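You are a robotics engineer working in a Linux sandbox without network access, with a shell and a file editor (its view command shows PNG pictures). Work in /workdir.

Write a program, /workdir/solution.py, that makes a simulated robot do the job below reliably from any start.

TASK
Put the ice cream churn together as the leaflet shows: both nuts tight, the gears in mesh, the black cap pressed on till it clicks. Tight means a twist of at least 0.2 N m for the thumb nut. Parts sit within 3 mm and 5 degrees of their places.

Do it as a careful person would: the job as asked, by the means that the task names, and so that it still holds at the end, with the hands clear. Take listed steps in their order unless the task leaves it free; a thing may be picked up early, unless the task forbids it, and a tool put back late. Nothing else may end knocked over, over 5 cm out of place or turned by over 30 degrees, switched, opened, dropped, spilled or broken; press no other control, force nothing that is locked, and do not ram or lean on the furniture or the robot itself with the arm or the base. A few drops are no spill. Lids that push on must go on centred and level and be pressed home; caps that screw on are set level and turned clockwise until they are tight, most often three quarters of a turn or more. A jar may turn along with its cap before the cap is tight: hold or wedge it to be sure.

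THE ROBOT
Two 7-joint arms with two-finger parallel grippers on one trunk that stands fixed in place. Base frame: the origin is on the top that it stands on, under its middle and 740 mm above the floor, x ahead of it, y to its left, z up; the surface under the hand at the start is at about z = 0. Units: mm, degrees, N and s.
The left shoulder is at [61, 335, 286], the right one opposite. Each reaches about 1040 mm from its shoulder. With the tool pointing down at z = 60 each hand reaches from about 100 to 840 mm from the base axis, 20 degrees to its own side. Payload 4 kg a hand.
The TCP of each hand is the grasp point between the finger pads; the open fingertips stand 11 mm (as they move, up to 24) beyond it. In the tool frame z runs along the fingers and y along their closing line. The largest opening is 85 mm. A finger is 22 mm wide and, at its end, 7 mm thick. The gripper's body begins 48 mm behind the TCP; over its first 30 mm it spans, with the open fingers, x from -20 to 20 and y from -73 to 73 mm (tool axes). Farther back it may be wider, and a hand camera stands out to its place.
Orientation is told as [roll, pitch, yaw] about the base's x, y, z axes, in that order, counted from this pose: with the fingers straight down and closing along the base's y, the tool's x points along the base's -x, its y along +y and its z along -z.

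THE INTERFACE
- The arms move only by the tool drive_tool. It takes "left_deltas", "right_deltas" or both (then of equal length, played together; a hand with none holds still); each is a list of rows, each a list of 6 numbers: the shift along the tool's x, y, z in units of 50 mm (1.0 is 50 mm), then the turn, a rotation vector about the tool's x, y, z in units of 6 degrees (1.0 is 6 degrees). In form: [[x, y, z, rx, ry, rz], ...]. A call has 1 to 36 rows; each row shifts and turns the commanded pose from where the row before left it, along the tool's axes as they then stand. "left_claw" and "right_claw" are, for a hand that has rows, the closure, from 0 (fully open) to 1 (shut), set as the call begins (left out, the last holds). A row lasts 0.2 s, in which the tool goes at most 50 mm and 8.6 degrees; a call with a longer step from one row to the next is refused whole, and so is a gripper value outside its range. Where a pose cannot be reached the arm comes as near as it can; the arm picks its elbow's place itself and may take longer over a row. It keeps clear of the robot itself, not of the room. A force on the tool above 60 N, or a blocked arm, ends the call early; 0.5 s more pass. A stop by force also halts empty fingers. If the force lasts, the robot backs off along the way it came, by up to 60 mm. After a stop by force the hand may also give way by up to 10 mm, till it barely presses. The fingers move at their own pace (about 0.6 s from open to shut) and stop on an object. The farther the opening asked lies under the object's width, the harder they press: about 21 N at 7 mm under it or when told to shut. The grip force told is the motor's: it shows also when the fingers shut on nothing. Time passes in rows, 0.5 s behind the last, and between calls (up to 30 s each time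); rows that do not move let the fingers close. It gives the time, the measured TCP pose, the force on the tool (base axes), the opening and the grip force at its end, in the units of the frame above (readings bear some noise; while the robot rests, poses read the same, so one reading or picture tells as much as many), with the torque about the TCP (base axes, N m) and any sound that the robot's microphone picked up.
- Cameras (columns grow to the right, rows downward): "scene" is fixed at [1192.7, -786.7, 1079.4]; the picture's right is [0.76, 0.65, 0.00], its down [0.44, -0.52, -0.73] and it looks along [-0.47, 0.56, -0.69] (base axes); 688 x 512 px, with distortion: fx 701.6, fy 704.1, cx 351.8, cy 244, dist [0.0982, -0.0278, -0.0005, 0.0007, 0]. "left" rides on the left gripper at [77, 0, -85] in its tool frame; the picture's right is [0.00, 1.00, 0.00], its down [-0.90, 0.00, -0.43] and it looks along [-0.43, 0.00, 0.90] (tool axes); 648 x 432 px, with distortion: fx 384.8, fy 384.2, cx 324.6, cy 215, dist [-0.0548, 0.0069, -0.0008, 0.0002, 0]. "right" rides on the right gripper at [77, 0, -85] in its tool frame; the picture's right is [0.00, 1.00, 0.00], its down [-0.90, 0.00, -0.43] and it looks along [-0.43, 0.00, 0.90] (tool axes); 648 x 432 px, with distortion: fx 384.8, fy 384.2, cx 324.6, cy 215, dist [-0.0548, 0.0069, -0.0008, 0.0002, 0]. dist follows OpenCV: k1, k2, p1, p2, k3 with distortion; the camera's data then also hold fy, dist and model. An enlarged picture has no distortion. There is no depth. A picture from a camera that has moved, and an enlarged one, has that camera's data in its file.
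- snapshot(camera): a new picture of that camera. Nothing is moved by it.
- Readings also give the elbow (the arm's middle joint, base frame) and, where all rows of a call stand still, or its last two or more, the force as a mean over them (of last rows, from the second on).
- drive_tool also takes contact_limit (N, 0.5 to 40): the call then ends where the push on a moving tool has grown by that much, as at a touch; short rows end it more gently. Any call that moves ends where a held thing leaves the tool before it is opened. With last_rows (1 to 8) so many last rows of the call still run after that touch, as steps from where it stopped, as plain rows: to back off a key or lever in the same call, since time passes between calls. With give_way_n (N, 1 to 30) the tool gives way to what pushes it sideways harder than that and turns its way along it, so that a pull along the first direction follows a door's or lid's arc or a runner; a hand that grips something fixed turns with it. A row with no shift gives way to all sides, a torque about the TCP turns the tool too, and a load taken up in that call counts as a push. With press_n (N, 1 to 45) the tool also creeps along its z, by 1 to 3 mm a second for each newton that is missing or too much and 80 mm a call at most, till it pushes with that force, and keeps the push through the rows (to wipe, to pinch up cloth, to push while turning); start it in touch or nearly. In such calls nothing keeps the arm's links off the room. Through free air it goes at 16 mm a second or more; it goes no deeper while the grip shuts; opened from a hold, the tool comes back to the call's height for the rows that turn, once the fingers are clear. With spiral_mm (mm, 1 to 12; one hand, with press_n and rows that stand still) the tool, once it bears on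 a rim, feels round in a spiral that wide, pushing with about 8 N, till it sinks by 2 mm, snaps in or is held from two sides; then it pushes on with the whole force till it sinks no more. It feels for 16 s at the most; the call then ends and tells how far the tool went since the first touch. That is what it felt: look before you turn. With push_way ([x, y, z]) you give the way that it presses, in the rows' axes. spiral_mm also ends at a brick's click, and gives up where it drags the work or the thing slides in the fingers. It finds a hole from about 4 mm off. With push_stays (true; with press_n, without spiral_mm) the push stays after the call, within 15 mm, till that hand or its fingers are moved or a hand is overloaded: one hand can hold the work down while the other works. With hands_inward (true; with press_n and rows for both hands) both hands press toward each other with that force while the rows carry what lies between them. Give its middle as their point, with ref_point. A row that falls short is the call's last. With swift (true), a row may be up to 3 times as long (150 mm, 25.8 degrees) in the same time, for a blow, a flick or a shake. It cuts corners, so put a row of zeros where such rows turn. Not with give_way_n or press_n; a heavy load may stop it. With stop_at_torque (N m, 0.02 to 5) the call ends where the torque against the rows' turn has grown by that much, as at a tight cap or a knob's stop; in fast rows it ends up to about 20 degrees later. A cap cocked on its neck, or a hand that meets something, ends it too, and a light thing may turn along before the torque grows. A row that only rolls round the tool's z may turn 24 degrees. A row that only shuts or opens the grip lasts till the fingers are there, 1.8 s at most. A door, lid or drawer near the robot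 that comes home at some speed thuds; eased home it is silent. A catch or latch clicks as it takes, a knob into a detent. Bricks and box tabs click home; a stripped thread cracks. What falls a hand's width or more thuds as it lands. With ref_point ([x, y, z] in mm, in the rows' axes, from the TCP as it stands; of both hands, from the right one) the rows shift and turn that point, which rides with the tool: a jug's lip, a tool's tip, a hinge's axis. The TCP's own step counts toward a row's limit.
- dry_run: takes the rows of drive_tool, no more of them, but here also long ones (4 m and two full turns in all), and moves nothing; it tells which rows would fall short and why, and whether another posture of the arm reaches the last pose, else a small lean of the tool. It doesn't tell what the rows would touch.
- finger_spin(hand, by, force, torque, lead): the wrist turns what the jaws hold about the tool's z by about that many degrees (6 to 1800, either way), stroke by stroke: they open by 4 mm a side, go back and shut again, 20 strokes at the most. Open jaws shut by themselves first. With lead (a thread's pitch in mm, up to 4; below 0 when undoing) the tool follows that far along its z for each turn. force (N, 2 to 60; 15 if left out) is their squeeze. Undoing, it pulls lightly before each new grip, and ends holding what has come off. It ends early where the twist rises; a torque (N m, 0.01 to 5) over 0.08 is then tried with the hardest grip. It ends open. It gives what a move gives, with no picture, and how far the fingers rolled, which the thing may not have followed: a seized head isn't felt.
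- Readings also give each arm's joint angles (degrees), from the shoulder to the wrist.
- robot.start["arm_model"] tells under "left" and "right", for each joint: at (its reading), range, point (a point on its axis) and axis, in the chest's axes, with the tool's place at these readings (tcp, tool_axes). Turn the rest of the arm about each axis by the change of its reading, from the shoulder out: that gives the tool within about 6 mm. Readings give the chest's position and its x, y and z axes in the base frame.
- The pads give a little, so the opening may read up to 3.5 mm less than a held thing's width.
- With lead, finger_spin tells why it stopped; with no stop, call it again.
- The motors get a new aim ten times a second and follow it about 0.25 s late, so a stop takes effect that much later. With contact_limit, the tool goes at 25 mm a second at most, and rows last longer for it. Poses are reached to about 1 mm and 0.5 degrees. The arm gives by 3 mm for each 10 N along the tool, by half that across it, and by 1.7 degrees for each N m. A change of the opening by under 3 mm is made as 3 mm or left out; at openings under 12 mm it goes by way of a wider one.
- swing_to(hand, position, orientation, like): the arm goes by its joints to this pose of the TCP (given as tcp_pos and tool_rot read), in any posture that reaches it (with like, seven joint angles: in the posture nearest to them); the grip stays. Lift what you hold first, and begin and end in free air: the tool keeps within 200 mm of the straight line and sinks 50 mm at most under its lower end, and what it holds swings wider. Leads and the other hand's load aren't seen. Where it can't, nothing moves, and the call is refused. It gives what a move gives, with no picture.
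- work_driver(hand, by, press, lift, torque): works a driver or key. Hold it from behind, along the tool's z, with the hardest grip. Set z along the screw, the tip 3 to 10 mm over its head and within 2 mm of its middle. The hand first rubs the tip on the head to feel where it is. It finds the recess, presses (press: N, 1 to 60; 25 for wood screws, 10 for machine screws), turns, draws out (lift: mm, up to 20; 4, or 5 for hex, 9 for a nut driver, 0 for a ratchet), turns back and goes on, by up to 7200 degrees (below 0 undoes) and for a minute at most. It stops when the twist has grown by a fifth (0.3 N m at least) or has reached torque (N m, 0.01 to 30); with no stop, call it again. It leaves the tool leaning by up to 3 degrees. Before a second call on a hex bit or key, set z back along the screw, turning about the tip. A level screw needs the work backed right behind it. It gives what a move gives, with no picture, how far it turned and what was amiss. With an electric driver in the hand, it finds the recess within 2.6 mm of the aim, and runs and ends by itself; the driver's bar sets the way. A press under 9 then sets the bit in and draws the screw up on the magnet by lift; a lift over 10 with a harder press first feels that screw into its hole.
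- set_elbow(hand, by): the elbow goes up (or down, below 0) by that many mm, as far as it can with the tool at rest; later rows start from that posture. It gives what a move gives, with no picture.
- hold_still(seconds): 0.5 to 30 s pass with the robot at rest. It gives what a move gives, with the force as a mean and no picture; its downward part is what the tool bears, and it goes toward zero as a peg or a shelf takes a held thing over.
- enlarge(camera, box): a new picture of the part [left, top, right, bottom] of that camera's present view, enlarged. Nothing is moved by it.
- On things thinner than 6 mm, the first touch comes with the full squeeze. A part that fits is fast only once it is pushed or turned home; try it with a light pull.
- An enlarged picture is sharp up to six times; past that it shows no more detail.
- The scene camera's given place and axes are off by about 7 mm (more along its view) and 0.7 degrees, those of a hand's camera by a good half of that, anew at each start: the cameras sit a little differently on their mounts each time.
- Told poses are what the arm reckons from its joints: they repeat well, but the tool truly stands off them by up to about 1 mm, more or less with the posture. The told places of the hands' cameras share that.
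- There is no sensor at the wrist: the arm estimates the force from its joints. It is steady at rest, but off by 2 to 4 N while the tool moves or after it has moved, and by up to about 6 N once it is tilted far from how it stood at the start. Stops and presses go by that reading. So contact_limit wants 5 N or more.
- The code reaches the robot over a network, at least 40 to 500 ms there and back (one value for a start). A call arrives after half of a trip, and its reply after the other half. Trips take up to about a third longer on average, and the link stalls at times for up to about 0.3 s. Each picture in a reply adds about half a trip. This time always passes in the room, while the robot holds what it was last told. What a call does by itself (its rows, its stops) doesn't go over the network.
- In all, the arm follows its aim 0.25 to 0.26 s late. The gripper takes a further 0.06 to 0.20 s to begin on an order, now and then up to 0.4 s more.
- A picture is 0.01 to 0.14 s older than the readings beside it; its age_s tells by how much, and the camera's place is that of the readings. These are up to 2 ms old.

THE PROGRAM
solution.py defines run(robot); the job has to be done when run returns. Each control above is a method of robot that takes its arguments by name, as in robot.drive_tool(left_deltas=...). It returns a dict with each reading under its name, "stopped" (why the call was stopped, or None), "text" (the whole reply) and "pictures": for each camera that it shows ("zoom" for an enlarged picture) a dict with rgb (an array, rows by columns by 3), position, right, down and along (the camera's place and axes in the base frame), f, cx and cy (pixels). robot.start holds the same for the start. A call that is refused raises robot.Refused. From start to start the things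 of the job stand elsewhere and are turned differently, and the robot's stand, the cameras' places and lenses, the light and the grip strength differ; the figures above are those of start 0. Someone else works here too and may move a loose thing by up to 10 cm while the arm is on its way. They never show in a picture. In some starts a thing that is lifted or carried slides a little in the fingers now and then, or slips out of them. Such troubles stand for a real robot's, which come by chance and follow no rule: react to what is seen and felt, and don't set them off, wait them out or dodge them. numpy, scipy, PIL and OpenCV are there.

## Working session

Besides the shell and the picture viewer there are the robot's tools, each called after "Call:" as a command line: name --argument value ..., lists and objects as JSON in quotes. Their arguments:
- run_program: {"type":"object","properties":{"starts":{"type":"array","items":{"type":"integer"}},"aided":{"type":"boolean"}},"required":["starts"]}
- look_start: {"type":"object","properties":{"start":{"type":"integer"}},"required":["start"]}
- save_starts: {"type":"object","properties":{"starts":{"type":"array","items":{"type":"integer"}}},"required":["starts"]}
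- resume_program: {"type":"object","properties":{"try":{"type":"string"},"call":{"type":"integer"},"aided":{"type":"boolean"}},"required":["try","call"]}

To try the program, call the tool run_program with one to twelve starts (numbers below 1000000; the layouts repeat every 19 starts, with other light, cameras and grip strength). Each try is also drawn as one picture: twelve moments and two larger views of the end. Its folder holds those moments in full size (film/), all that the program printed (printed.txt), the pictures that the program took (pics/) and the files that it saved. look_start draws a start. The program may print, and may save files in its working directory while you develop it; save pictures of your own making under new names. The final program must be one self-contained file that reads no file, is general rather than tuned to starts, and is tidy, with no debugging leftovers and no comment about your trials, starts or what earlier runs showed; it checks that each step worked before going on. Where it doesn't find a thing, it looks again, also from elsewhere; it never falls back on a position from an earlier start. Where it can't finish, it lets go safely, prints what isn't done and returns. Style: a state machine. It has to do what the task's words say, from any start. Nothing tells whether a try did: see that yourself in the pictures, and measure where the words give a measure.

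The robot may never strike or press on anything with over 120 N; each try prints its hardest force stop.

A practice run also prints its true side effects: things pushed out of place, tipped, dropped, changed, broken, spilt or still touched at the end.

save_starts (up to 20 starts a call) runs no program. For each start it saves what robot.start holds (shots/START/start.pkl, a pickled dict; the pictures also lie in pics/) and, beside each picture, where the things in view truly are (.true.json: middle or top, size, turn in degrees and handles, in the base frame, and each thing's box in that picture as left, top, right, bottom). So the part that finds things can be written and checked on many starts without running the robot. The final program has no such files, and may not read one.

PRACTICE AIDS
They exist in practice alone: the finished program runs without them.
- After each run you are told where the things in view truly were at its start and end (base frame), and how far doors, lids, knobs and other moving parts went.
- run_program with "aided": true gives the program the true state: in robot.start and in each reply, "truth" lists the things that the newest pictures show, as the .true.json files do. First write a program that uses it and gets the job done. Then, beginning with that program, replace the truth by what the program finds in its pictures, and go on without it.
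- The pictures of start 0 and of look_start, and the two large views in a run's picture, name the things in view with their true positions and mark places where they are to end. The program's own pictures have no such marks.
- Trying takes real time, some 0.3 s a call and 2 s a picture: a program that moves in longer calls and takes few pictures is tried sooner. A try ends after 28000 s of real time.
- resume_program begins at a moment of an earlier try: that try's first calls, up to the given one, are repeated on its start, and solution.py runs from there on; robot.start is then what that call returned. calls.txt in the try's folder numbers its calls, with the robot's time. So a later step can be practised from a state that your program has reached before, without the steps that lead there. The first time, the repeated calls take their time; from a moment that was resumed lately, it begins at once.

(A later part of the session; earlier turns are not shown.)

```bash
cd /workdir/dev; cat src/d_finder.py src/e_hand.py
```

```text
# ---------------------------------------------------------------- finding things in pictures

TABLE_MIDDLE, TABLE_HALF = np.array([550.0, 0.0]), np.array([450.0, 690.0])


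def off_board(board, points):
    """How far points lie beyond the board's edge, seen from above."""
    beyond = np.abs(transform(inverse(board), points)[..., :2] - BOARD_MIDDLE) - BOARD_HALF
    return np.linalg.norm(np.maximum(beyond, 0), axis=-1)


def seeds(spot, views, board, count):
    """Places on the table where the views agree on such a spot, the likeliest first."""
    tint, height, radius = spot
    pitch = max(radius / 3, 3.0)
    places = grid((TABLE_HALF[0], pitch), (TABLE_HALF[1], pitch), (0, 1)) + (*TABLE_MIDDLE, height + BOARD_TOP)
    evidence, weight = np.zeros(len(places)), np.zeros(len(places))
    for view in views:
        size = (int(1.7 * radius * view.focal / (1.1 * view.eye[2] - height)) // 2 * 2 + 1,) * 2
        free, pixels = view.unblocked().astype(np.float32), view.project(places)
        seen = view.inside(pixels)
        columns, rows = pixels[seen].round().astype(int).T
        tinted = free * view.tint(tint)
        around = cv2.blur(tinted, (4 * size[0] + 1,) * 2) / (cv2.blur(free, (4 * size[0] + 1,) * 2) + 0.1)
        evidence[seen] += (cv2.blur(tinted, size) * (1 - around))[rows, columns]
        weight[seen] += cv2.blur(free, size)[rows, columns]
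    scores = evidence / (weight + 0.5)
    if board is not None:
        scores *= 0.4 + 0.6 * np.exp(-(off_board(board, places) / 90) ** 2)
    return peaks(places[scores > 0.08], scores[scores > 0.08], count, 2 * radius)


def best_views(views, place, radius, count=3):
    """The views that show the most of a ball round a place."""
    ball = place + grid((radius, radius / 2), (radius, radius / 2), (0, 1)) * 0.8
    shares = [np.mean(view.inside(view.project(ball)) & ~view.blocked(ball)) / np.linalg.norm(view.eye - place)
              for view in views]
    return [views[index] for index in np.argsort(shares)[::-1][:count] if shares[index] > 0.3 * max(shares)]


def darkness(frame, inner, outer, view):
    """How much darker an opening looks than the rim round it, if it faces the camera."""
    if angle_between(-frame[:3, 2], view.eye - frame[:3, 3]) > 70:
        return 0.0
    bore, rim = (view.brightness(transform(frame, np.pad(np.vstack([circle(r, 40) for r in radii]), ((0, 0), (0, 1)))))
                 for radii in (np.linspace(0, inner, 5)[1:4], np.linspace(inner, outer, 6)[2:5]))
    return float(np.clip(0.8 - bore / (rim + 1), -0.4, 0.4))


class Sighting:
    """A kind at a pose, and how well the views bear it out."""

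    def __init__(self, kind, frame, views, tolerance=0.25):
        self.kind, self.frame = kind, frame
        self.match, self.length = agreement(kind.shape, frame, views, tolerance)
        self.merit = self.length * (1 - 0.6 * (1 - self.match) / max(self.match, 0.05))
        if kind.mouth:
            place, inner, outer = kind.mouth
            self.merit += 10.7 * outer * sum(darkness(frame @ place, inner, outer, view) for view in views)


def likeliest(sightings):
    return max(sightings, key=lambda sighting: sighting.merit)


def reach_for(shape, place, views):
    """The coarsest miss, in mm, from which a fit still finds its way."""
    return max(min(shape.radius / 14, 5.0), 2 * np.median([np.linalg.norm(place - view.eye) / view.focal for view in views]))


def recognise(kind, place, views, spread, lies, levels=(0, BOARD_TOP, 21)):
    """The best sighting of a kind that lies in one of the given ways within spread of a place."""
    shape = kind.shape
    views = best_views(views, place, shape.radius) or views[:1]
    reach = reach_for(shape, place, views)
    offsets = np.vstack([grid((spread, reach), (spread, reach), (0, 1)) + (0, 0, level) for level in levels])
    guesses = []
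    for rotation in lies:
        frame = pose((*(place - rotation @ shape.middle)[:2], -(shape.vertices @ rotation[2]).min()), rotation)
        scores, length = scan(shape, frame, views, offsets, reach)
        guesses.append((scores.max() * length ** 0.3, shifted(frame, offsets[scores.argmax()])))
    sightings = []
    for _, frame in sorted(guesses, key=lambda guess: -guess[0])[:3 + len(lies) // 25]:
        frame = fit(shape, frame, views, reach * np.array([1.3, 1, 0.7, 0.5, 0.3]), (10, 10, 4), (8, 8, 10))
        sightings.append(Sighting(kind, frame, views))
    best = likeliest(sightings)
    twins = [fit(shape, twin, views, reach * np.array([1, 0.5, 0.3]), (3, 3, 3), (5, 5, 5)) for twin in kind.twins_of(best.frame)]
    return likeliest([best, *(Sighting(kind, frame, views) for frame in twins)])


def track(kind, frame, views, shift, swivel, spread=0.0, spins=(0,)):
    """A thing's pose anew, near the one known. shift and swivel tell how far the fit may stray;
    it also starts from the best place within spread, for each of the spins."""
    reach = reach_for(kind.shape, transform(frame, kind.shape.middle), views)
    starts = [frame]
    offsets = grid((spread, reach / 2), (spread, reach / 2), (0, 1))
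    for start in (spun(frame, spin) for spin in spins if spread):
        starts.append(shifted(start, offsets[scan(kind.shape, start, views, offsets, reach)[0].argmax()]))
    reaches = np.geomspace(min(reach * 1.3, 3.0), 0.4, 5)
    return likeliest(Sighting(kind, fit(kind.shape, start, views, reaches, shift, swivel), views, 0.35) for start in starts)


def track_held(kind, hold, view):
    """The pose of a part in the fingers. It can slide along the pads, pivot between them and roll if it is round."""
    shape, axes = kind.shape, view.tool[:3, :3]

    def settled(frame):
        frame = fit(shape, frame, [view], (2, 1.5, 1, 0.7, 0.5, 0.4), (1.5, 0.5, 0.7), (0.7, 2, 3), axes=axes)
        return Sighting(kind, frame, [view], 0.35)

    rolls = (0, -4, 4, -8, 8, -14, 14) if kind in (BLOCK, CRANK) else (0,)
    best = likeliest(settled(spun(view.tool, roll) @ hold) for roll in rolls)
    best = likeliest([best, settled(best.frame)])
    if best.match < 0.5:
        offsets, guesses = grid((10, 1), (0, 1), (14, 1)) @ axes.T, []
        for pivot in range(-92, 93, 4) if kind.body else range(-40, 41, 4):
            frame = view.tool @ pose((0, 0, 12), turn(Y, pivot)) @ pose((0, 0, -12)) @ hold
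            scores = scan(shape, frame, [view], offsets, 1.2)[0]
            guesses.append((scores.max(), shifted(frame, offsets[scores.argmax()])))
        slid = likeliest(settled(frame) for _, frame in sorted(guesses, key=lambda guess: -guess[0])[:4])
        if slid.match > best.match + 0.08:
            best = slid
    return best


def is_gone(thing, view):
    """Whether a wide view plainly shows that a thing is no longer where it was."""
    outline = view.silhouette(thing.shape, thing.frame)
    visible = outline & view.unblocked()
    if not view.inside(view.project(thing.middle()), 25) or visible.sum() < 0.6 * outline.sum():
        return False
    if thing.shape.radius < SMALL:
        return view.tint("dark" if thing.kind is CAP else thing.kind.spot.tint)[visible].mean() < 0.1 and (
            agreement(thing.shape, thing.frame, [view], 1.5)[0] < 0.4)
    return track(thing.kind, thing.frame, [view], (2, 2, 1), (1, 1, 2), 7).match < 0.3


def find_board(pail, views):
    """The pail looks the same from both sides; the board's edges tell which way round its frame is."""
    return max((pail, spun(pail, 180)), key=lambda frame: agreement(BOARD.shape, frame, views, 2.0)[0])


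def find_leaflet(board, views):
    """The leaflet stands behind the board: its place is where its face covers the most paper and no wood."""
    face = transform(LEAFLET_FACE, grid((205, 20.5), (0, 1), (145, 29)) + (0, 0, 152))
    offsets = (grid((240, 8), (100, 8), (0, 1)) + (0, 290, -BOARD_TOP)) @ board[:3, :3].T + board[:3, 3]
    guesses = []
    for yaw in yaw_of(board) + np.arange(-24, 25, 4):
        places = offsets[:, None] + face @ turn(Z, yaw).T
        scores = np.zeros(len(offsets))
        for view in views:
            pixels = view.project(places)
            columns, rows = np.moveaxis(np.clip(pixels, 0, view.size - 1).astype(int), -1, 0)
            worth = (view.tint("paper") - view.tint("wood")) * view.unblocked()
            scores += (worth[rows, columns] * view.inside(pixels)).sum(1)
        guesses.append((scores.max(), upright(offsets[scores.argmax()], yaw)))
    frame = max(guesses, key=lambda guess: guess[0])[1]
    return fit(LEAFLET.shape, frame, views, (12, 8, 4), (10, 10, 0.1), (0.1, 0.1, 3))


# ---------------------------------------------------------------- arms

UPPER_ARM, FOREARM, WRIST = 420.8, 314.3, 309.5
PLAIN_POSTURE = [0, 20, 0, 85, 0, 80, 0]
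NO_CARGO = np.zeros((0, 3))


class Trouble(Exception):
    """A step didn't go as planned."""


class Blocked(Trouble):
    """An arm can't get where it is to go."""


class Slipped(Trouble):
    """The held part has left the fingers."""


def attitude(tool):
    """A tool's lean from straight down, as a rotation vector, and its yaw."""
    lean = turn_onto(-Z, tool[:3, 2])
    return np.append(turn_vector(lean), yaw_of(lean.T @ tool[:3, :3] @ DOWN))


def tool_at(position, lean_and_yaw):
    lean = lean_and_yaw[:3]
    return pose(position, turn(lean, np.linalg.norm(lean)) @ turn(Z, lean_and_yaw[3]) @ DOWN)


class Hand:
    """One arm with its gripper and camera."""

    def __init__(self, robot, side):
        self.robot, self.side, self.sign = robot, side, 1 if side == "left" else -1
        self.shoulder = np.add(robot.start["chest position"], robot.start["arm_model"][side]["point"][1])
        self.correction, self.calibrated = np.eye(4), False
        self.load = None  # the thing in the fingers
        self.hold = None  # its pose in the tool frame
        self.shunned = []  # poses of the tool that have given trouble
        self.sounds = []
        self._read(robot.start)
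        self.tool = self.told

    def _read(self, reply):
        def reading(name):
            return np.array(reply[f"{self.side}_{name}"], float)

        self.reply = reply
        rotation = Rotation.from_euler("xyz", reading("tool_rot"), degrees=True).as_matrix()
        self.told = pose(reading("tcp_pos"), rotation @ DOWN)
        self.width, self.force, self.elbow = float(reading("width")), reading("wrist_force"), reading("elbow")
        self.joints = reading("joint angles")
        self.roll = -self.sign * self.joints[6]

    def call(self, control, **arguments):
        """Runs a control of the robot that leaves the tool at a place known only from the readings."""
        self._read(getattr(self.robot, control)(**arguments))
        self.tool = self.told
        self.sounds.append(str(self.reply.get("heard", "")))
        return self.reply

    def cargo(self):
        """Points on the load, in the tool frame."""
        return transform(self.hold, self.load.shape.sparse) if self.load else NO_CARGO

    def posture(self, tools):
        """With the elbow up: the wrist's distance from the shoulder, its bend and roll, and the elbow's place."""
        axes = tools[..., :3, :3]
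        reach = tools[..., :3, 3] - WRIST * axes[..., 2] - self.shoulder
        span = np.linalg.norm(reach, axis=-1, keepdims=True)
        along = np.minimum((span ** 2 + UPPER_ARM ** 2 - FOREARM ** 2) / (2 * span), UPPER_ARM)
        up = Z - reach * reach[..., 2:] / span ** 2
        elbow = reach / span * along + up / np.linalg.norm(up, axis=-1, keepdims=True) * np.sqrt(UPPER_ARM ** 2 - along ** 2)
        x, y, z = np.moveaxis(np.einsum("...ij,...i->...j", axes, reach - elbow), -1, 0)
        return span[..., 0], np.degrees(np.arctan2(np.hypot(x, y), z)), np.degrees(np.arctan2(y, x)), elbow + self.shoulder

    def strain(self, tools):
        """A cost that grows toward the arm's limits and is infinite past them."""
        span, bend, roll, _ = self.posture(tools)
        across = -self.sign * tools[..., 1, 3]
        to_other_arm = np.linalg.norm(tools[..., :2, 3] - WRIST * tools[..., :2, 2] - self.shoulder[:2] * (1, -1), axis=-1)
        nearness = np.array([(span - 660) / 62, (360 - span) / 80, (bend - 92) / 19, (35 - bend) / 20,
                             (np.abs(roll) - 120) / 40, (across - 100) / 200, (280 - to_other_arm) / 90])
        return np.where(nearness.max(0) > 1, np.inf, (np.maximum(nearness, 0) ** 2).sum(0))

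    def drive(self, poses, opening=None, **options):
        """Goes through the poses, one a row. Returns why it was stopped, if it was."""
        if opening is not None:
            options[f"{self.side}_claw"] = float(np.clip(1 - opening / FULL_OPENING, 0, 1))
        for first in range(0, len(poses), 36):
            chunk = poses[first:first + 36]
            steps = [inverse(a) @ b for a, b in zip([self.tool, *chunk], chunk)]
            rows = [np.concatenate([step[:3, 3] / 50, turn_vector(step[:3, :3]) / 6]).tolist() for step in steps]
            stopped = self.call("drive_tool", **{f"{self.side}_deltas": rows}, **options)["stopped"]
            if self.load and (self.width < 0.6 or "left the tool" in str(stopped)):
                raise Slipped(f"the {self.load.kind.name} slipped out of the fingers")
            if stopped:
                return stopped
            if any("out of reach" in key for key in self.reply) and gap(self.told, chunk[-1]) + twist_between(self.told, chunk[-1]) > 5:
                raise Blocked(f"the {self.side} arm can't reach")
            if gap(self.told, chunk[-1]) < 3 and twist_between(self.told, chunk[-1]) < 1.5 and "press_n" not in options:
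                self.tool = chunk[-1]
        return None

    def follow(self, path, pace=40.0, opening=None, **options):
        """Follows straight lines through the poses, easing in and out, at no more than pace mm a row."""
        path = [self.tool, *path]
        rows = np.cumsum([0] + [max(gap(a, b) / pace, twist_between(a, b) / 7.5, 1e-6) for a, b in zip(path, path[1:])])
        count = int(np.ceil(rows[-1])) + (2 if rows[-1] > 1 else 0)
        speeds = np.minimum(np.minimum(np.arange(count), np.arange(count)[::-1]) / 3 + 0.34, 1)
        places = np.interp(np.cumsum(speeds) / speeds.sum() * rows[-1], rows, np.arange(len(path)))
        poses = [blend(path[min(int(t), len(path) - 2)], path[min(int(t), len(path) - 2) + 1], t - min(int(t), len(path) - 2))
                 for t in places]
        return self.drive(poses + [path[-1]], opening, **options)

    def move(self, path, pace=40.0, opening=None):
        """A move through free air."""
        stopped = self.follow(path, pace, opening)
        if stopped:
            raise Blocked(f"the {self.side} arm was stopped: {stopped}")

    def feel_to(self, goal, via=None, limit=6.0):
        """A slow move that ends at a touch. Tells whether it touched."""
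        return bool(self.follow([goal] if via is None else [via, goal], 5.0, contact_limit=limit))

    def pushing(self, way, force):
        """The options of a move that pushes along a way given in base axes."""
        return {"press_n": force, "push_way": (way @ self.tool[:3, :3]).tolist()}

    def press(self, way, force, search=None):
        """Pushes at one place; with search, it first feels that many mm round for a hole."""
        self.drive([self.tool] * 5, **self.pushing(way, force), **({"spiral_mm": search} if search else {}))

    def set_opening(self, opening):
        self.drive([self.tool], opening)

    def raise_elbow(self):
        sag = self.posture(self.told)[3][2] - self.elbow[2]
        if sag > 12:
            tool = self.tool
            self.call("set_elbow", hand=self.side, by=float(sag + 10))
            self.tool = tool if gap(tool, self.told) < 3 else self.told

    def is_wound(self):
        """Whether the joints stand so far round that the arm may meet their ends."""
        return np.abs(self.joints[[0, 2, 4]]).max() > 110 or self.joints[5] < 0

    def unwind(self):
        """Swings the arm into its plain posture; the tool has to be high in free air."""
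        self.call("swing_to", hand=self.side, position=self.tool[:3, 3].tolist(),
                  orientation=[0.0, 0.0, float(attitude(self.tool)[3])], like=PLAIN_POSTURE)

    def camera(self, tool):
        """The hand's camera as it would stand at a pose of the tool."""
        return Camera(tool @ CAMERA_MOUNT @ self.correction)

    def look(self, target=None, span=None):
        """A picture: the whole view, or enlarged so that it shows span mm round the target."""
        if target is None:
            picture = self.robot.snapshot(camera=self.side)["pictures"][self.side]
        else:
            camera = self.camera(self.tool)
            half = np.clip(camera.focal * span / 2 / np.linalg.norm(target - camera.eye), 34, 216) * np.array([1.5, 1])
            middle = np.clip(camera.project(target), half, camera.size - half)
            box = [int(round(n)) for n in (*(middle - half), *(middle + half))]
            picture = self.robot.enlarge(camera=self.side, box=box)["pictures"]["zoom"]
        view = View(picture, self.correction, self.width)
        self.tool = view.tool
        return view

    def calibrate(self):
        """Finds how the camera truly sits from the pads that it sees. Returns how well they then match."""
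        self.correction = np.eye(4)
        self.set_opening(FULL_OPENING)
        sights = [(pad_shape(self.width), self.look(transform(self.tool, (0, y, -4)), 50)) for y in (46, -46)]
        self.set_opening(34)
        self.drive([self.tool] * 2)
        sights.append((pad_shape(self.width), self.look(transform(self.tool, (0, 0, 5)), 50)))
        for _, view in sights:
            view.place(CAMERA_MOUNT)
            view.blockers = []
        offsets = grid((9, 1), (9, 1), (12, 1.5)) @ CAMERA_MOUNT[:3, :3].T
        scores = sum(scan(shape, np.eye(4), [view], offsets, 0.8)[0] for shape, view in sights)
        results = []
        for offset in peaks(offsets, scores, 3, 2.5):
            frame = fit_together(sights, pose(offset), (1.5, 1, 0.7, 0.5, 0.4, 0.3), (4, 4, 4), (0.5, 0.5, 0.5))
            results.append((np.mean([agreement(shape, frame, [view], 0.12)[0] for shape, view in sights]), frame))
        match, frame = max(results, key=lambda result: result[0])
        self.correction = inverse(CAMERA_MOUNT) @ inverse(frame) @ CAMERA_MOUNT
        return match
```

```bash
cd /workdir/dev; cat src/a_geometry.py | sed -n 1,240p
```

```text
"""Assembles the ice cream churn as its leaflet shows. Units: mm, degrees, N."""
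import collections
import functools
import itertools
import math

import cv2
import numpy as np
from scipy.spatial import cKDTree
from scipy.spatial.transform import Rotation

# ---------------------------------------------------------------- geometry

X, Y, Z = np.eye(3)


def unit(v):
    v = np.asarray(v, float)
    return v / max(np.linalg.norm(v), 1e-12)


def turn(axis, degrees):
    return cv2.Rodrigues(unit(axis) * np.radians(degrees))[0]


def turn_vector(rotation):
    """The rotation vector of a rotation matrix, in degrees."""
    return Rotation.from_matrix(rotation).as_rotvec(degrees=True)


def angle_between(a, b):
    return float(np.degrees(np.arccos(np.clip(unit(a) @ unit(b), -1, 1))))


def turn_onto(a, b):
    """The smallest rotation that takes direction a to direction b."""
    axis = np.cross(a, b)
    if np.linalg.norm(axis) < 1e-9:
        axis = np.cross(a, X if abs(unit(a)[0]) < 0.9 else Y)
    return turn(axis, angle_between(a, b))


def pose(position=(0, 0, 0), rotation=np.eye(3)):
    result = np.eye(4)
    result[:3, :3] = rotation
    result[:3, 3] = position
    return result


def upright(position, yaw=0.0):
    return pose(position, turn(Z, yaw))


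def inverse(frame):
    return pose(-frame[:3, :3].T @ frame[:3, 3], frame[:3, :3].T)


def transform(frame, points):
    return np.asarray(points, float) @ frame[:3, :3].T + frame[:3, 3]


def shifted(frame, offset):
    """The frame moved by an offset given in base axes."""
    return pose(frame[:3, 3] + offset, frame[:3, :3])


def spun(frame, degrees):
    """The frame turned about its own z axis."""
    return frame @ upright((0, 0, 0), degrees)


def yaw_of(frame):
    return float(np.degrees(np.arctan2(frame[1, 0], frame[0, 0])))


def tilt_of(frame):
    return angle_between(frame[:3, 2], Z)


def wrap(degrees, period=360.0):
    return (degrees + period / 2) % period - period / 2


def heading(degrees):
    return np.array([np.cos(np.radians(degrees)), np.sin(np.radians(degrees)), 0.0])


def gap(a, b):
    return float(np.linalg.norm(a[:3, 3] - b[:3, 3]))


def level_gap(a, b):
    return float(np.linalg.norm(a[:2, 3] - b[:2, 3]))


def twist_between(a, b):
    return float(np.linalg.norm(turn_vector(a[:3, :3].T @ b[:3, :3])))


def blend(a, b, share):
    """The pose that lies this share of the straight way from a to b."""
    vector = turn_vector(a[:3, :3].T @ b[:3, :3]) * share
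    return pose(a[:3, 3] + (b[:3, 3] - a[:3, 3]) * share, a[:3, :3] @ turn(vector, np.linalg.norm(vector)))


def circle(radius, count, phase=0.0, centre=(0, 0)):
    angles = np.radians(phase) + np.arange(count) * 2 * np.pi / count
    return np.column_stack([np.cos(angles), np.sin(angles)]) * radius + centre


def thinned(points, pitch):
    return points[np.unique(np.floor(points / pitch), axis=0, return_index=True)[1]]


def grid(*spans):
    """Offsets on a grid; each span is (half width, pitch)."""
    return np.array(list(itertools.product(*(np.arange(-int(half / pitch), int(half / pitch) + 1) * pitch
                                             for half, pitch in spans))), float)


class Shape:
    """A rigid thing as a mesh. It gives the edges that a camera sees and a cloud of surface points."""

    def __init__(self, spacing):
        self.spacing = spacing
        self.vertices, self.faces, self.lines = [], [], []

    def solid(self, vertices, faces, crease=25.0, drawn=True):
        """Adds faces that run anticlockwise seen from outside. Edges bent more than crease show as lines."""
        vertices = np.asarray(vertices, float)
        first = len(self.vertices)
        self.vertices += list(vertices)
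        open_sides = {}
        for face in faces:
            corners = vertices[face]
            normal = unit(np.cross(corners - corners[0], np.roll(corners, -1, 0) - corners[0]).sum(0))
            self.faces += [(first + face[0], first + a, first + b) for a, b in zip(face[1:], face[2:])]
            for a, b in zip(face, face[1:] + face[:1]):
                other = open_sides.pop((b, a), None)
                if other is None:
                    open_sides[a, b] = normal
                elif drawn and other @ normal < 0.99999:
                    self.lines.append((first + a, first + b, normal, other, angle_between(normal, other) > crease))
        return self

    def lathe(self, profile, count=48, centre=(0, 0), **options):
        """A body of revolution; the (radius, z) profile runs outward along the bottom, then up."""
        vertices, rings = [], []
        for radius, z in profile:
            points = circle(radius, count if radius else 1, 0, centre)
            rings.append([len(vertices) + i % len(points) for i in range(count)])
            vertices += [(x, y, z) for x, y in points]
        faces = [list(dict.fromkeys([low[i - 1], low[i], high[i], high[i - 1]]))
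                 for low, high in zip(rings, rings[1:]) for i in range(count)]
        return self.solid(vertices, faces, **options)

    def prism(self, outline, bottom, top, strip=False, frame=np.eye(4), **options):
        """An upright prism. Its ends are fans round the middle, or strips for a bent outline."""
        count = len(outline)
        middle = np.mean(outline, 0)
        vertices = [(x, y, z) for z in (bottom, top) for x, y in [*outline, middle]]
        up = count + 1
        faces = [[i, (i + 1) % count, up + (i + 1) % count, up + i] for i in range(count)]
        if strip:
            ends = [[i, i + 1, count - 2 - i, count - 1 - i] for i in range(count // 2 - 1)]
        else:
            ends = [[i, (i + 1) % count, count] for i in range(count)]
        faces += [end[::-1] for end in ends] + [[up + i for i in end] for end in ends]
        return self.solid(transform(frame, vertices), faces, **options)

    def box(self, low, high, **options):
        outline = [(low[0], low[1]), (high[0], low[1]), (high[0], high[1]), (low[0], high[1])]
        return self.prism(outline, low[2], high[2], **options)

    def mark(self, points, normal, closed=True):
        """A line on a face, such as the rim of a hole."""
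        first, count = len(self.vertices), len(points)
        self.vertices += list(np.asarray(points, float))
        normal = unit(normal)
        self.lines += [(first + i, first + (i + 1) % count, normal, normal, True) for i in range(count - 1 + closed)]
        return self

    def hole(self, outline, z, facing=1):
        return self.mark([(x, y, z) for x, y in outline], Z * facing)

    def done(self):
        self.vertices = np.array(self.vertices)
        self.triangles = self.vertices[np.array(self.faces)]
        following = np.roll(self.triangles, -1, 1)
        self.moments, self.spans = np.cross(self.triangles, following), self.triangles - following
        self.areas = np.linalg.norm(self.moments.sum(1), axis=1) / 2
        self.normals = self.moments.sum(1) / (2 * self.areas[:, None] + 1e-12)
        self.levels = (self.normals * self.triangles[:, 0]).sum(1)
        ends = np.array([line[:2] for line in self.lines])
        lengths = np.linalg.norm(self.vertices[ends[:, 1]] - self.vertices[ends[:, 0]], axis=1)
        counts = np.maximum(1, np.round(lengths / self.spacing)).astype(int)
        index = np.repeat(np.arange(len(ends)), counts)
        self.ends = ends[index]
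        self.shares = np.concatenate([(np.arange(n) + 0.5) / n for n in counts])[:, None]
        start, end = self.vertices[self.ends[:, 0]], self.vertices[self.ends[:, 1]]
        self.points = start + (end - start) * self.shares
        self.steps = (end - start) / counts[index, None]
        self.sides = np.array([line[2:4] for line in self.lines])[index].transpose(1, 0, 2).copy()
        self.side_levels = (self.sides * self.points).sum(2)
        self.creased = np.array([line[4] for line in self.lines])[index]
        self.middle = (self.vertices.min(0) + self.vertices.max(0)) / 2
        self.radius = float(np.linalg.norm(self.vertices - self.middle, axis=1).max())
        self.cloud = np.vstack([self.points[self.creased], self._surface_points(2 * self.spacing)])
        self.sparse = thinned(self.cloud, max(self.radius / 8, 3.0))
        return self

    def _surface_points(self, pitch):
        random = np.random.default_rng(0)
        index = random.choice(len(self.areas), int(4 * self.areas.sum() / pitch ** 2), p=self.areas / self.areas.sum())
        weights = random.dirichlet(np.ones(3), len(index))
        return thinned(np.vstack([self.vertices, np.einsum("nk,nkj->nj", weights, self.triangles[index])]), pitch)

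    def contour(self, eye):
        """Indices of the edge points that face an eye given in the shape's own frame."""
        one, other = self.sides @ eye > self.side_levels
        return np.flatnonzero(np.where(self.creased, one | other, one != other))

    def hides(self, eye, rays, lengths, aim, cone):
        """Which rays from an eye meet the shape within their lengths. They all lie within cone (radians)
        of the aim; everything is given in the shape's own frame."""
        depths = self.levels - self.normals @ eye
        faces = np.flatnonzero(depths < 0)
        skew = np.array([(0, eye[2], -eye[1]), (-eye[2], 0, eye[0]), (eye[1], -eye[0], 0)])
        walls = self.moments[faces] + (self.spans[faces].reshape(-1, 3) @ skew).reshape(-1, 3, 3)
        beside = walls @ aim > cone * np.sqrt(np.einsum("ijk,ijk->ij", walls, walls))
        near = ~(beside[:, 0] | beside[:, 1] | beside[:, 2])
        faces, walls, rays = faces[near], walls[near].astype(np.float32), rays.T.astype(np.float32)
        reached = self.normals[faces].astype(np.float32) @ (rays * lengths.astype(np.float32))
        covered = reached < (depths[faces, None] - 0.03).astype(np.float32)
        for side in range(3):
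            covered &= walls[:, side] @ rays <= 0
        return covered.any(0)
```

```bash
cd /workdir/dev; cat src/b_parts.py
```

```text
# ---------------------------------------------------------------- the gripper and the kit

DOWN = np.diag([-1.0, 1.0, -1.0])
CAMERA_MOUNT = pose((77, 0, -84.7), turn(Y, -25.5) @ turn(Z, 90))
FULL_OPENING = 85.2
BOARD_TOP = 11.0
BOARD_MIDDLE, BOARD_HALF = np.array([0.0, -30.0]), np.array([400.0, 150.0])
SMALL = 40.0  # parts of less than this radius need a close look
STUD_X, PIN_Y = 88.0, 42.3
PADDLE_HOLDER, PADDLE_LENGTH = (265, 55), 164.6
LEAFLET_FACE = pose((0, -96, 2), turn(X, -30))


def fingertip(opening):
    """How far the fingertips stand beyond the TCP; the linkage moves them out as it shuts."""
    return np.sqrt(57.5 ** 2 - (opening / 2 - 5.7) ** 2) - 33.0


@functools.lru_cache(maxsize=256)
def gripper_boxes(opening):
    """The half of the hand on the tool's +y side as boxes: their frames and half sizes, the finger first."""
    half, tip = opening / 2, fingertip(opening)
    knuckle, heel = np.array([half + 7.5, tip - 44.5]), np.array([half + 25.5, tip - 51.0])
    boxes = []
    for low, high in (((-11, half, tip - 37.4), (11, half + 6.7, tip)),
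                      ((-8, half + 6, tip - 42), (8, half + 11.8, tip - 7.5))):
        boxes.append((pose(np.add(low, high) / 2), np.subtract(high, low) / 2))
    for start, end, half_width in ((knuckle, heel, 13.5), (knuckle, (13.2, -77.5), 19.0),
                                   (heel, (np.interp(opening, (0, 45, 85), (55.5, 61.5, 62)),
                                           np.interp(opening, (0, 45, 85), (-63.8, -75, -87.6))), 14.0)):
        along = np.subtract(end, start)
        boxes.append((pose((0, *(start + along / 2)), turn(X, np.degrees(np.arctan2(along[1], along[0])))),
                      np.array([half_width, np.linalg.norm(along) / 2 + 5.5, 6.5])))
    for low, high in (((-15, 0, -100), (15, 40, -49)), ((-54, 0, -125), (97, 16, -83)), ((-38, 0, -150), (38, 38, -100)),
                      ((30, 0, -170), (69, 47, -132)), ((-48, 0, -360), (48, 48, -150))):
        boxes.append((pose(np.add(low, high) / 2), np.subtract(high, low) / 2))
    return np.array([box[0] for box in boxes]), np.array([box[1] for box in boxes])


@functools.lru_cache(maxsize=256)
def gripper_corners(opening):
    signs = np.array(list(itertools.product((-1, 1), repeat=3)))
    corners = np.vstack([transform(frame, signs * half) for frame, half in zip(*gripper_boxes(opening))])
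    return np.vstack([corners, corners * (1, -1, 1)])


def gripper_gap(points, opening, most=30.0):
    """The least distance from the hand to points given in the tool frame; below 0 inside it."""
    points = np.column_stack([points[:, 0], np.abs(points[:, 1]), points[:, 2]])
    points = points[(np.abs(points[:, 0] - 21) < 76 + most) & (points[:, 1] < 75 + most) & (points[:, 2] < 25 + most)]
    least = most
    for frame, half in zip(*gripper_boxes(round(opening))):
        outside = np.abs((points - frame[:3, 3]) @ frame[:3, :3]) - half
        outside = outside[np.maximum(np.maximum(outside[:, 0], outside[:, 1]), outside[:, 2]) < least]
        if len(outside):
            distances = np.linalg.norm(np.maximum(outside, 0), axis=1) + np.minimum(outside.max(1), 0)
            least = min(least, float(distances.min()))
    return least


@functools.lru_cache(maxsize=64)
def finger_shape(opening):
    """Both fingers, roughly: what they hide from the hand's camera."""
    shape = Shape(6.0)
    frames, halves = gripper_boxes(opening)
    for side, (frame, half) in itertools.product((0, 180), zip(frames[:5], halves[:5] + 0.4)):
        shape.box(-half, half, frame=upright((0, 0, 0), side) @ frame)
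    return shape.done()


def pad_shape(opening):
    """Both finger pads, exactly: the mark by which a hand's camera is calibrated."""
    shape, tip = Shape(1.0), fingertip(opening)
    corner = circle(4.8, 24, 0, (6.12, tip - 4.8))[:7]
    outline = [(-10.92, tip - 37.33), (10.92, tip - 37.33), *corner, *corner[::-1] * (-1, 1)]
    for side in (1, -1):
        shape.prism(outline, opening / 2, opening / 2 + 6.64, frame=pose((0, 0, 0), turn(Z, 90 + 90 * side) @ turn(X, 90)))
        seam = side * (opening / 2 + 1.57)
        shape.mark([(10.92, seam, tip - 37.33), (10.92, seam, tip - 4.8)], X, closed=False)
    return shape.done()


def toothed(count, flank):
    """A gear's outline with a tooth on its x axis; flank lists (radius, half thickness) from root to tip."""
    tooth = np.array([(r, -half) for r, half in flank] + flank[::-1])
    return np.vstack([tooth @ turn(Z, 360 * k / count)[:2, :2].T for k in range(count)])


def pail_shape():
    shape = Shape(2.5).lathe([(0, 0), (85, 0), (85, 105), (78.8, 105), (76.7, 103), (76.7, 10), (46.9, 10),
                              (46.9, 25.8), (44.6, 25.8), (42.6, 24.1), (42.6, 10), (0, 10)], crease=15)
    for yaw in (0, 90, 180, 270):
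        shape.box((46.2, -2.9, 10), (76.7, 2.9, 84.5), frame=upright((0, 0, 0), yaw))
    for side in (1, -1):
        shape.box((78.9, -11.8, 60), (98, 11.8, 149.8), frame=upright((0, 0, 0), 90 - 90 * side))
        shape.lathe([(0, 149.8), (3, 149.8), (3, 166.8), (2, 168), (0, 168)], 16, (side * STUD_X, 0))
    return shape.done()


def board_shape():
    """The board under the pail, with the bridge's rests and the paddle's holder, in the pail's frame."""
    shape = Shape(4.0).box((*(BOARD_MIDDLE - BOARD_HALF), -BOARD_TOP), (*(BOARD_MIDDLE + BOARD_HALF), 0))
    for y in (-75, 15):
        shape.box((133, y - 5, 0), (177, y + 5, 10), drawn=False)
    shape.lathe([(0, 0), (9, 0), (9, 22), (0, 22)], 16, PADDLE_HOLDER).done()
    rim = np.any(np.abs(shape.cloud[:, :2] - BOARD_MIDDLE) > BOARD_HALF - 0.1, axis=1)
    shape.cloud = shape.cloud[(shape.cloud[:, 2] > 1) | rim]
    return shape


def leaflet_shape():
    shape = Shape(6.0).box((-210, 0, 0), (210, 2, 304), frame=LEAFLET_FACE)
    for x in (-130, 130):
        shape.prism([(-90, 2), (90, 2), (30, 208)], x - 1, x + 1, frame=pose((0, 0, 0), turn(Z, 90) @ turn(X, 90)), drawn=False)
    return shape.box((-210, -94, 0), (210, 96, 2)).done()


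def canister_shape():
    return Shape(2.0).lathe([(0, 0), (42, 0), (42, 115), (38.8, 115), (38.8, 5), (11.2, 5), (11.2, 16.5),
                             (7.4, 16.5), (4.3, 13), (4.3, 5), (0, 5)]).done()


def block_shape():
    """A freezer block; its origin lies under the knob and its x axis points away from the canister."""
    outer = [74.8 * heading(angle)[:2] for angle in np.linspace(-41.3, 41.3, 13)]
    inner = [49.1 * heading(angle)[:2] for angle in np.linspace(39.1, -39.1, 13)]
    shape = Shape(2.0).prism(np.array(outer + inner) - (62, 0), 0, 83, strip=True)
    return shape.lathe([(0, 83), (8.8, 83), (8.8, 103), (7.2, 105), (0, 105)], 24).done()


def paddle_shape():
    shape = Shape(1.2).lathe([(0, 0), (2.5, 0), (4, 2), (4, 144.8), (0, 144.8)], 16)
    shape.prism(circle(2.8 * 2 ** 0.5, 4, 45), 144.8, PADDLE_LENGTH)
    for yaw in (0, 180):
        shape.box((30.5, -2.3, 25), (36.5, 2.3, 95), frame=upright((0, 0, 0), yaw))
        for z in (25, 54.5, 84):
            shape.box((4, -2.3, z), (30.5, 2.3, z + 11), frame=upright((0, 0, 0), yaw))
    return shape.done()


def lid_shape():
    shape = Shape(1.5).lathe([(0, 0), (36, 0), (38, 7), (44, 7), (44, 11), (13, 11), (13, 27), (0, 27)])
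    return shape.hole(circle(4.65, 24), 27).done()


def bridge_shape():
    shape = Shape(1.5).box((-102, -14, 0), (102, 14, 10)).box((-13, 14, 0), (13, 56, 10))
    for x, radius in ((-STUD_X, 3.55), (0, 4.8), (STUD_X, 3.55)):
        shape.hole(circle(radius, 20, 0, (x, 0)), 10).hole(circle(radius, 20, 0, (x, 0)), 0, -1)
    return shape.lathe([(0, 10), (4, 10), (4, 28.2), (2.3, 30), (0, 30)], 20, (0, PIN_Y)).done()


def nut_shape():
    shape = Shape(0.8).prism(circle(13, 12), 5, 15, crease=40).hole(circle(3.3, 12), 15)
    return shape.lathe([(0, 0), (7, 0), (7, 5), (0, 5)], 24).hole(circle(4.4, 24), 0, -1).done()


def gear_shape():
    shape = Shape(0.8).prism(toothed(12, [(9.2, 1.53), (12, 1.23), (14, 0.53)]), 0, 9)
    shape.lathe([(0, 9), (8, 9), (8, 20.5), (7.5, 21), (0, 21)], 24, crease=50)
    return shape.hole(circle(3 * 2 ** 0.5, 4, 45), 21).hole(circle(3 * 2 ** 0.5, 4, 45), 0, -1).done()


def crank_shape():
    shape = Shape(1.5).prism(toothed(30, [(27.3, 1.56), (30, 1.29), (32, 0.55)]), 0, 9)
    shape.hole(circle(4.2, 24), 9).hole(circle(4.2, 24), 0, -1)
    return shape.lathe([(0, 9), (6, 9), (6, 36.8), (4, 40), (0, 40)], 20, (20, 0)).done()


def cap_shape():
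    shape = Shape(0.6).lathe([(0, 0), (7.5, 0), (7.5, 14), (4, 17), (0, 17)], 32)
    return shape.hole(circle(4.2, 24), 0, -1).done()


class Pinch:
    """A stretch of a part, from z = low to high, that is this wide along each of the closing yaws.
    The pads have to cover so much of it, and the tool may lean so far from the part's axis."""

    def __init__(self, width, low, high, yaws, centre=(0, 0), radius=0.0, cost=0.0, cover=3.5, slant=180):
        self.width, self.low, self.high, self.cost, self.cover, self.slant = width, low, high, cost, cover, slant
        self.frames = np.array([upright((*centre, 0), yaw - 90) @ upright((0, radius, (low + high) / 2), flip)
                                for yaw in yaws for flip in ((0, 180) if radius else (0,))])

    def grips(self):
        """The tool's poses in the part's frame, and for each: width, slant from the part's axis,
        how far the pads sit to the side, and a cost that grows as the pads cover less of the stretch."""
        length = self.high - self.low
        stretch, tools, notes = np.linspace(-length, length, 25) / 2, [], []
        for slant in range(max(-self.slant, -165), self.slant + 1, 15):
            rotation = turn(Y, slant) @ DOWN
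            for reach, side in itertools.product((-2, 0, 2, 4, 6, 9, 12), (-8, -5, -2.5, 0, 2.5, 5, 8)):
                depth, across = reach - stretch * rotation[2, 2], np.abs(stretch * rotation[2, 0] - side)
                cover = np.count_nonzero((depth > 0.4) & (across < 10.6) & (across - depth < 8.3)) / 25 * length
                if cover >= self.cover:
                    cost = 4 * max(1 - cover / min(length, 16), 0) + 0.12 * abs(side) + 0.15 * max(4 - reach, 0)
                    tools.append(pose(rotation @ (side, 0, reach - fingertip(self.width)), rotation))
                    notes.append((self.width, abs(slant), abs(side), self.cost + cost))
        return (self.frames[:, None] @ np.array(tools)).reshape(-1, 4, 4), np.tile(notes, (len(self.frames), 1))


def lies(tilts, spins=(0,), step=20):
    """Rotations that tip a part's axis by each tilt toward every side, for each spin about that axis."""
    rotations = []
    for tilt in tilts:
        sides = max(round(360 * np.sin(np.radians(tilt)) / step), 1)
        rotations += [turn(heading(side), tilt) @ turn(Z, spin) for side in np.arange(sides) * 360 / sides for spin in spins]
    return rotations


def spins_of(angles):
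    return [upright((0, 0, 0), angle) for angle in angles]


def fallen(spins, tilts=(90, 70, 50, 30)):
    """Rotations that lay a part on its side or lean it on something, with each spin about its axis, pointing every way."""
    return [turn(Z, yaw) @ turn(X, tilt) @ turn(Z, spin) for tilt in tilts for yaw in range(0, 360, 15) for spin in spins]


def end_for_end(length):
    return pose((0, 0, length), turn(X, 180))


# The patch by which a part is first made out in a picture.
Spot = collections.namedtuple("Spot", "tint height radius")


class Kind:
    """What a part is, how it may lie and be held, and where it goes. Heights count from the pail's foot."""

    def __init__(self, name, shape, spot=None, usual=(), unusual=(), pinches=(), seat=0, entry=0, slant=30, rests=(0,),
                 push=8.0, wiggle=0.0, slack=2.0, play=lies((0,)), plain=0.42, twins=(), body=0, fallen_spot=None, mouth=None):
        self.name, self.shape, self.pinches = name, shape, pinches
        self.spot, self.fallen_spot = spot, fallen_spot or spot
        self.usual, self.unusual = usual, unusual  # the ways in which it may lie
        self.seat, self.entry = seat, entry  # its foot when home, and when it first meets what takes it
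        self.slant = slant  # how far the tool may lean from its axis while it is put in
        self.rests = rests  # tilts at which it may be set down to be taken anew
        self.push, self.wiggle = push, wiggle  # the force that seats it, and a turn to try where it catches
        self.slack = slack  # how far over its seat it may rest before it is pressed or screwed home
        self.hover = entry - seat + 15  # how far over its seat it is carried
        self.play = play  # turns about its foot that it may have taken on its seat
        self.plain = plain  # the share of its edges that a picture must bear out there
        self.twins = twins  # poses, in its own frame, in which it looks nearly the same
        self.body = body  # of a tall part, the length that looks alike from both ends
        self.mouth = mouth  # a dark opening: its frame, with z pointing inward, and its inner and outer radius

    def has_toppled(self, frame):
        return self.body > 0 and tilt_of(frame) > 40

    def twins_of(self, frame):
        return [frame @ twin for twin in [*self.twins, *[end_for_end(self.body)] * self.has_toppled(frame)]]

    def grips(self):
        tools, notes = zip(*(pinch.grips() for pinch in self.pinches))
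        return np.concatenate(tools), *np.concatenate(notes).T

    def can_pinch(self, grip, width):
        """Whether the fingers of this grip meet nothing else of the part."""
        points, margin = transform(inverse(grip), self.shape.cloud), 2.0 if self.shape.radius > SMALL and width < 80 else 0.4
        return all(gripper_gap(points + (0, 0, back), min(width + extra, 85), 3) > least
                   for extra, back, least in ((3, 0, 0.4), (9, 0, margin), (9, 15, margin)))


ROUND = range(0, 360, 15)
ANY_TILT = range(0, 181, 20)
CANISTER = Kind("canister", canister_shape(), Spot("dark", 105, 24), lies((0, 12), step=10), fallen((0,)),
                [Pinch(5, 91, 115, range(0, 360, 20), radius=39.6, cover=12, slant=30),
                 *(Pinch(84, low, low + 30, ROUND, cost=7.0, cover=12, slant=90) for low in (45, 82))], seat=10, entry=105,
                body=115, fallen_spot=Spot("grey", 42, 45), mouth=(end_for_end(115), 38.8, 42))
BLOCK = Kind("freezer block", block_shape(), Spot("blue", 55, 22), lies((0,), ROUND), fallen((0, 90, 180, 270)),
             [Pinch(17.6, 84, 103, (90, 270), (-4, 0), cover=12, slant=30), Pinch(17.6, 84, 103, ROUND, cost=3.0, cover=12)],
             seat=10, entry=125, slant=45, wiggle=1.5, body=83, fallen_spot=Spot("blue", 22, 36))
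PADDLE = Kind("paddle", paddle_shape(), Spot("cream", 65, 20), lies((0,), range(0, 180, 15)), fallen((0,)),
              [Pinch(5.6, 145, 165, (0, 180)), Pinch(5.6, 145, 165, (90, 270), cost=2.5),
               Pinch(8, 122, 144, range(0, 360, 30), cost=3.0)], seat=15, entry=125, slant=60, rests=(),
              play=lies((0, 1.5, 3), step=2), plain=0.3, body=120, fallen_spot=Spot("edges", 8, 35))
LID = Kind("lid", lid_shape(), Spot("white", 10, 35), lies((0, 12), step=10), lies((150, 180)),
           [Pinch(26, 11, 27, ROUND)], seat=118, entry=180, push=15.0, slack=4.0)
BRIDGE = Kind("bridge", bridge_shape(), Spot("red", 15, 28), lies((0,), range(0, 360, 6)), fallen((90, 180, 270), (90,)),
              [Pinch(70, 0, 10, (90, 270), (0, 21)), *(Pinch(28, 0, 10, (90, 270), (x, 0), cost=1.5) for x in (-30, 30))],
              seat=150, entry=180, play=lies((0,), (0, -4, 4)))
NUT = Kind("thumb nut", nut_shape(), Spot("brass", 9, 11), lies(ANY_TILT), (),
           [Pinch(25.1, 5, 15, range(15, 360, 30))], seat=160, entry=168, slant=0, rests=(0, 90, 100), slack=7.0,
           play=lies((0,), (0, 10, 20)), twins=spins_of((10, 20)))
GEAR = Kind("small gear", gear_shape(), Spot("brass", 9, 11), lies(ANY_TILT, (0, 15)), (),
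            [Pinch(16, 9, 21, ROUND), Pinch(27.3, 0, 9, range(15, 360, 30), cost=1.0)],
            seat=160, entry=180, slant=15, rests=(0, 15, 30, 115), wiggle=6.0, twins=spins_of((30, 60)))
CRANK = Kind("crank gear", crank_shape(), Spot("grey", 6, 26), lies((0, 16), range(0, 360, 20)),
             lies((140,), range(0, 360, 30)),
             [Pinch(63.8, 0, 9, range(6, 360, 12)), Pinch(12, 17, 37, ROUND, (20, 0), cost=1.5)],
             seat=160, entry=180, slant=15, wiggle=2.0, twins=spins_of(range(12, 360, 12)))
CAP = Kind("black cap", cap_shape(), Spot("black", 8, 7), lies((0, 20, 45, 70, 90, 110, 135, 160, 180)), (),
           [Pinch(15, 0, 14, ROUND)], seat=170, entry=180, slant=0, rests=(0, 90), push=25.0, slack=8.5,
           twins=[end_for_end(14), end_for_end(17)], mouth=(np.eye(4), 4.2, 7.5))
LEAFLET_ORDER = [CANISTER, BLOCK, BLOCK, BLOCK, BLOCK, PADDLE, LID, BRIDGE, NUT, NUT, GEAR, CRANK, CAP]
PAIL = Kind("pail", pail_shape(), Spot("green", 65, 70), lies((0,), range(0, 180, 8)), twins=spins_of((-8, -4, 4, 8)))
BOARD = Kind("board", board_shape())
LEAFLET = Kind("leaflet", leaflet_shape())


class Thing:
    """One thing in the room; its frame is None while its place is unknown."""

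    def __init__(self, kind, frame=None):
        self.kind, self.shape, self.frame = kind, kind.shape, frame
        self.home = False

    def middle(self):
        return transform(self.frame, self.shape.middle)
```

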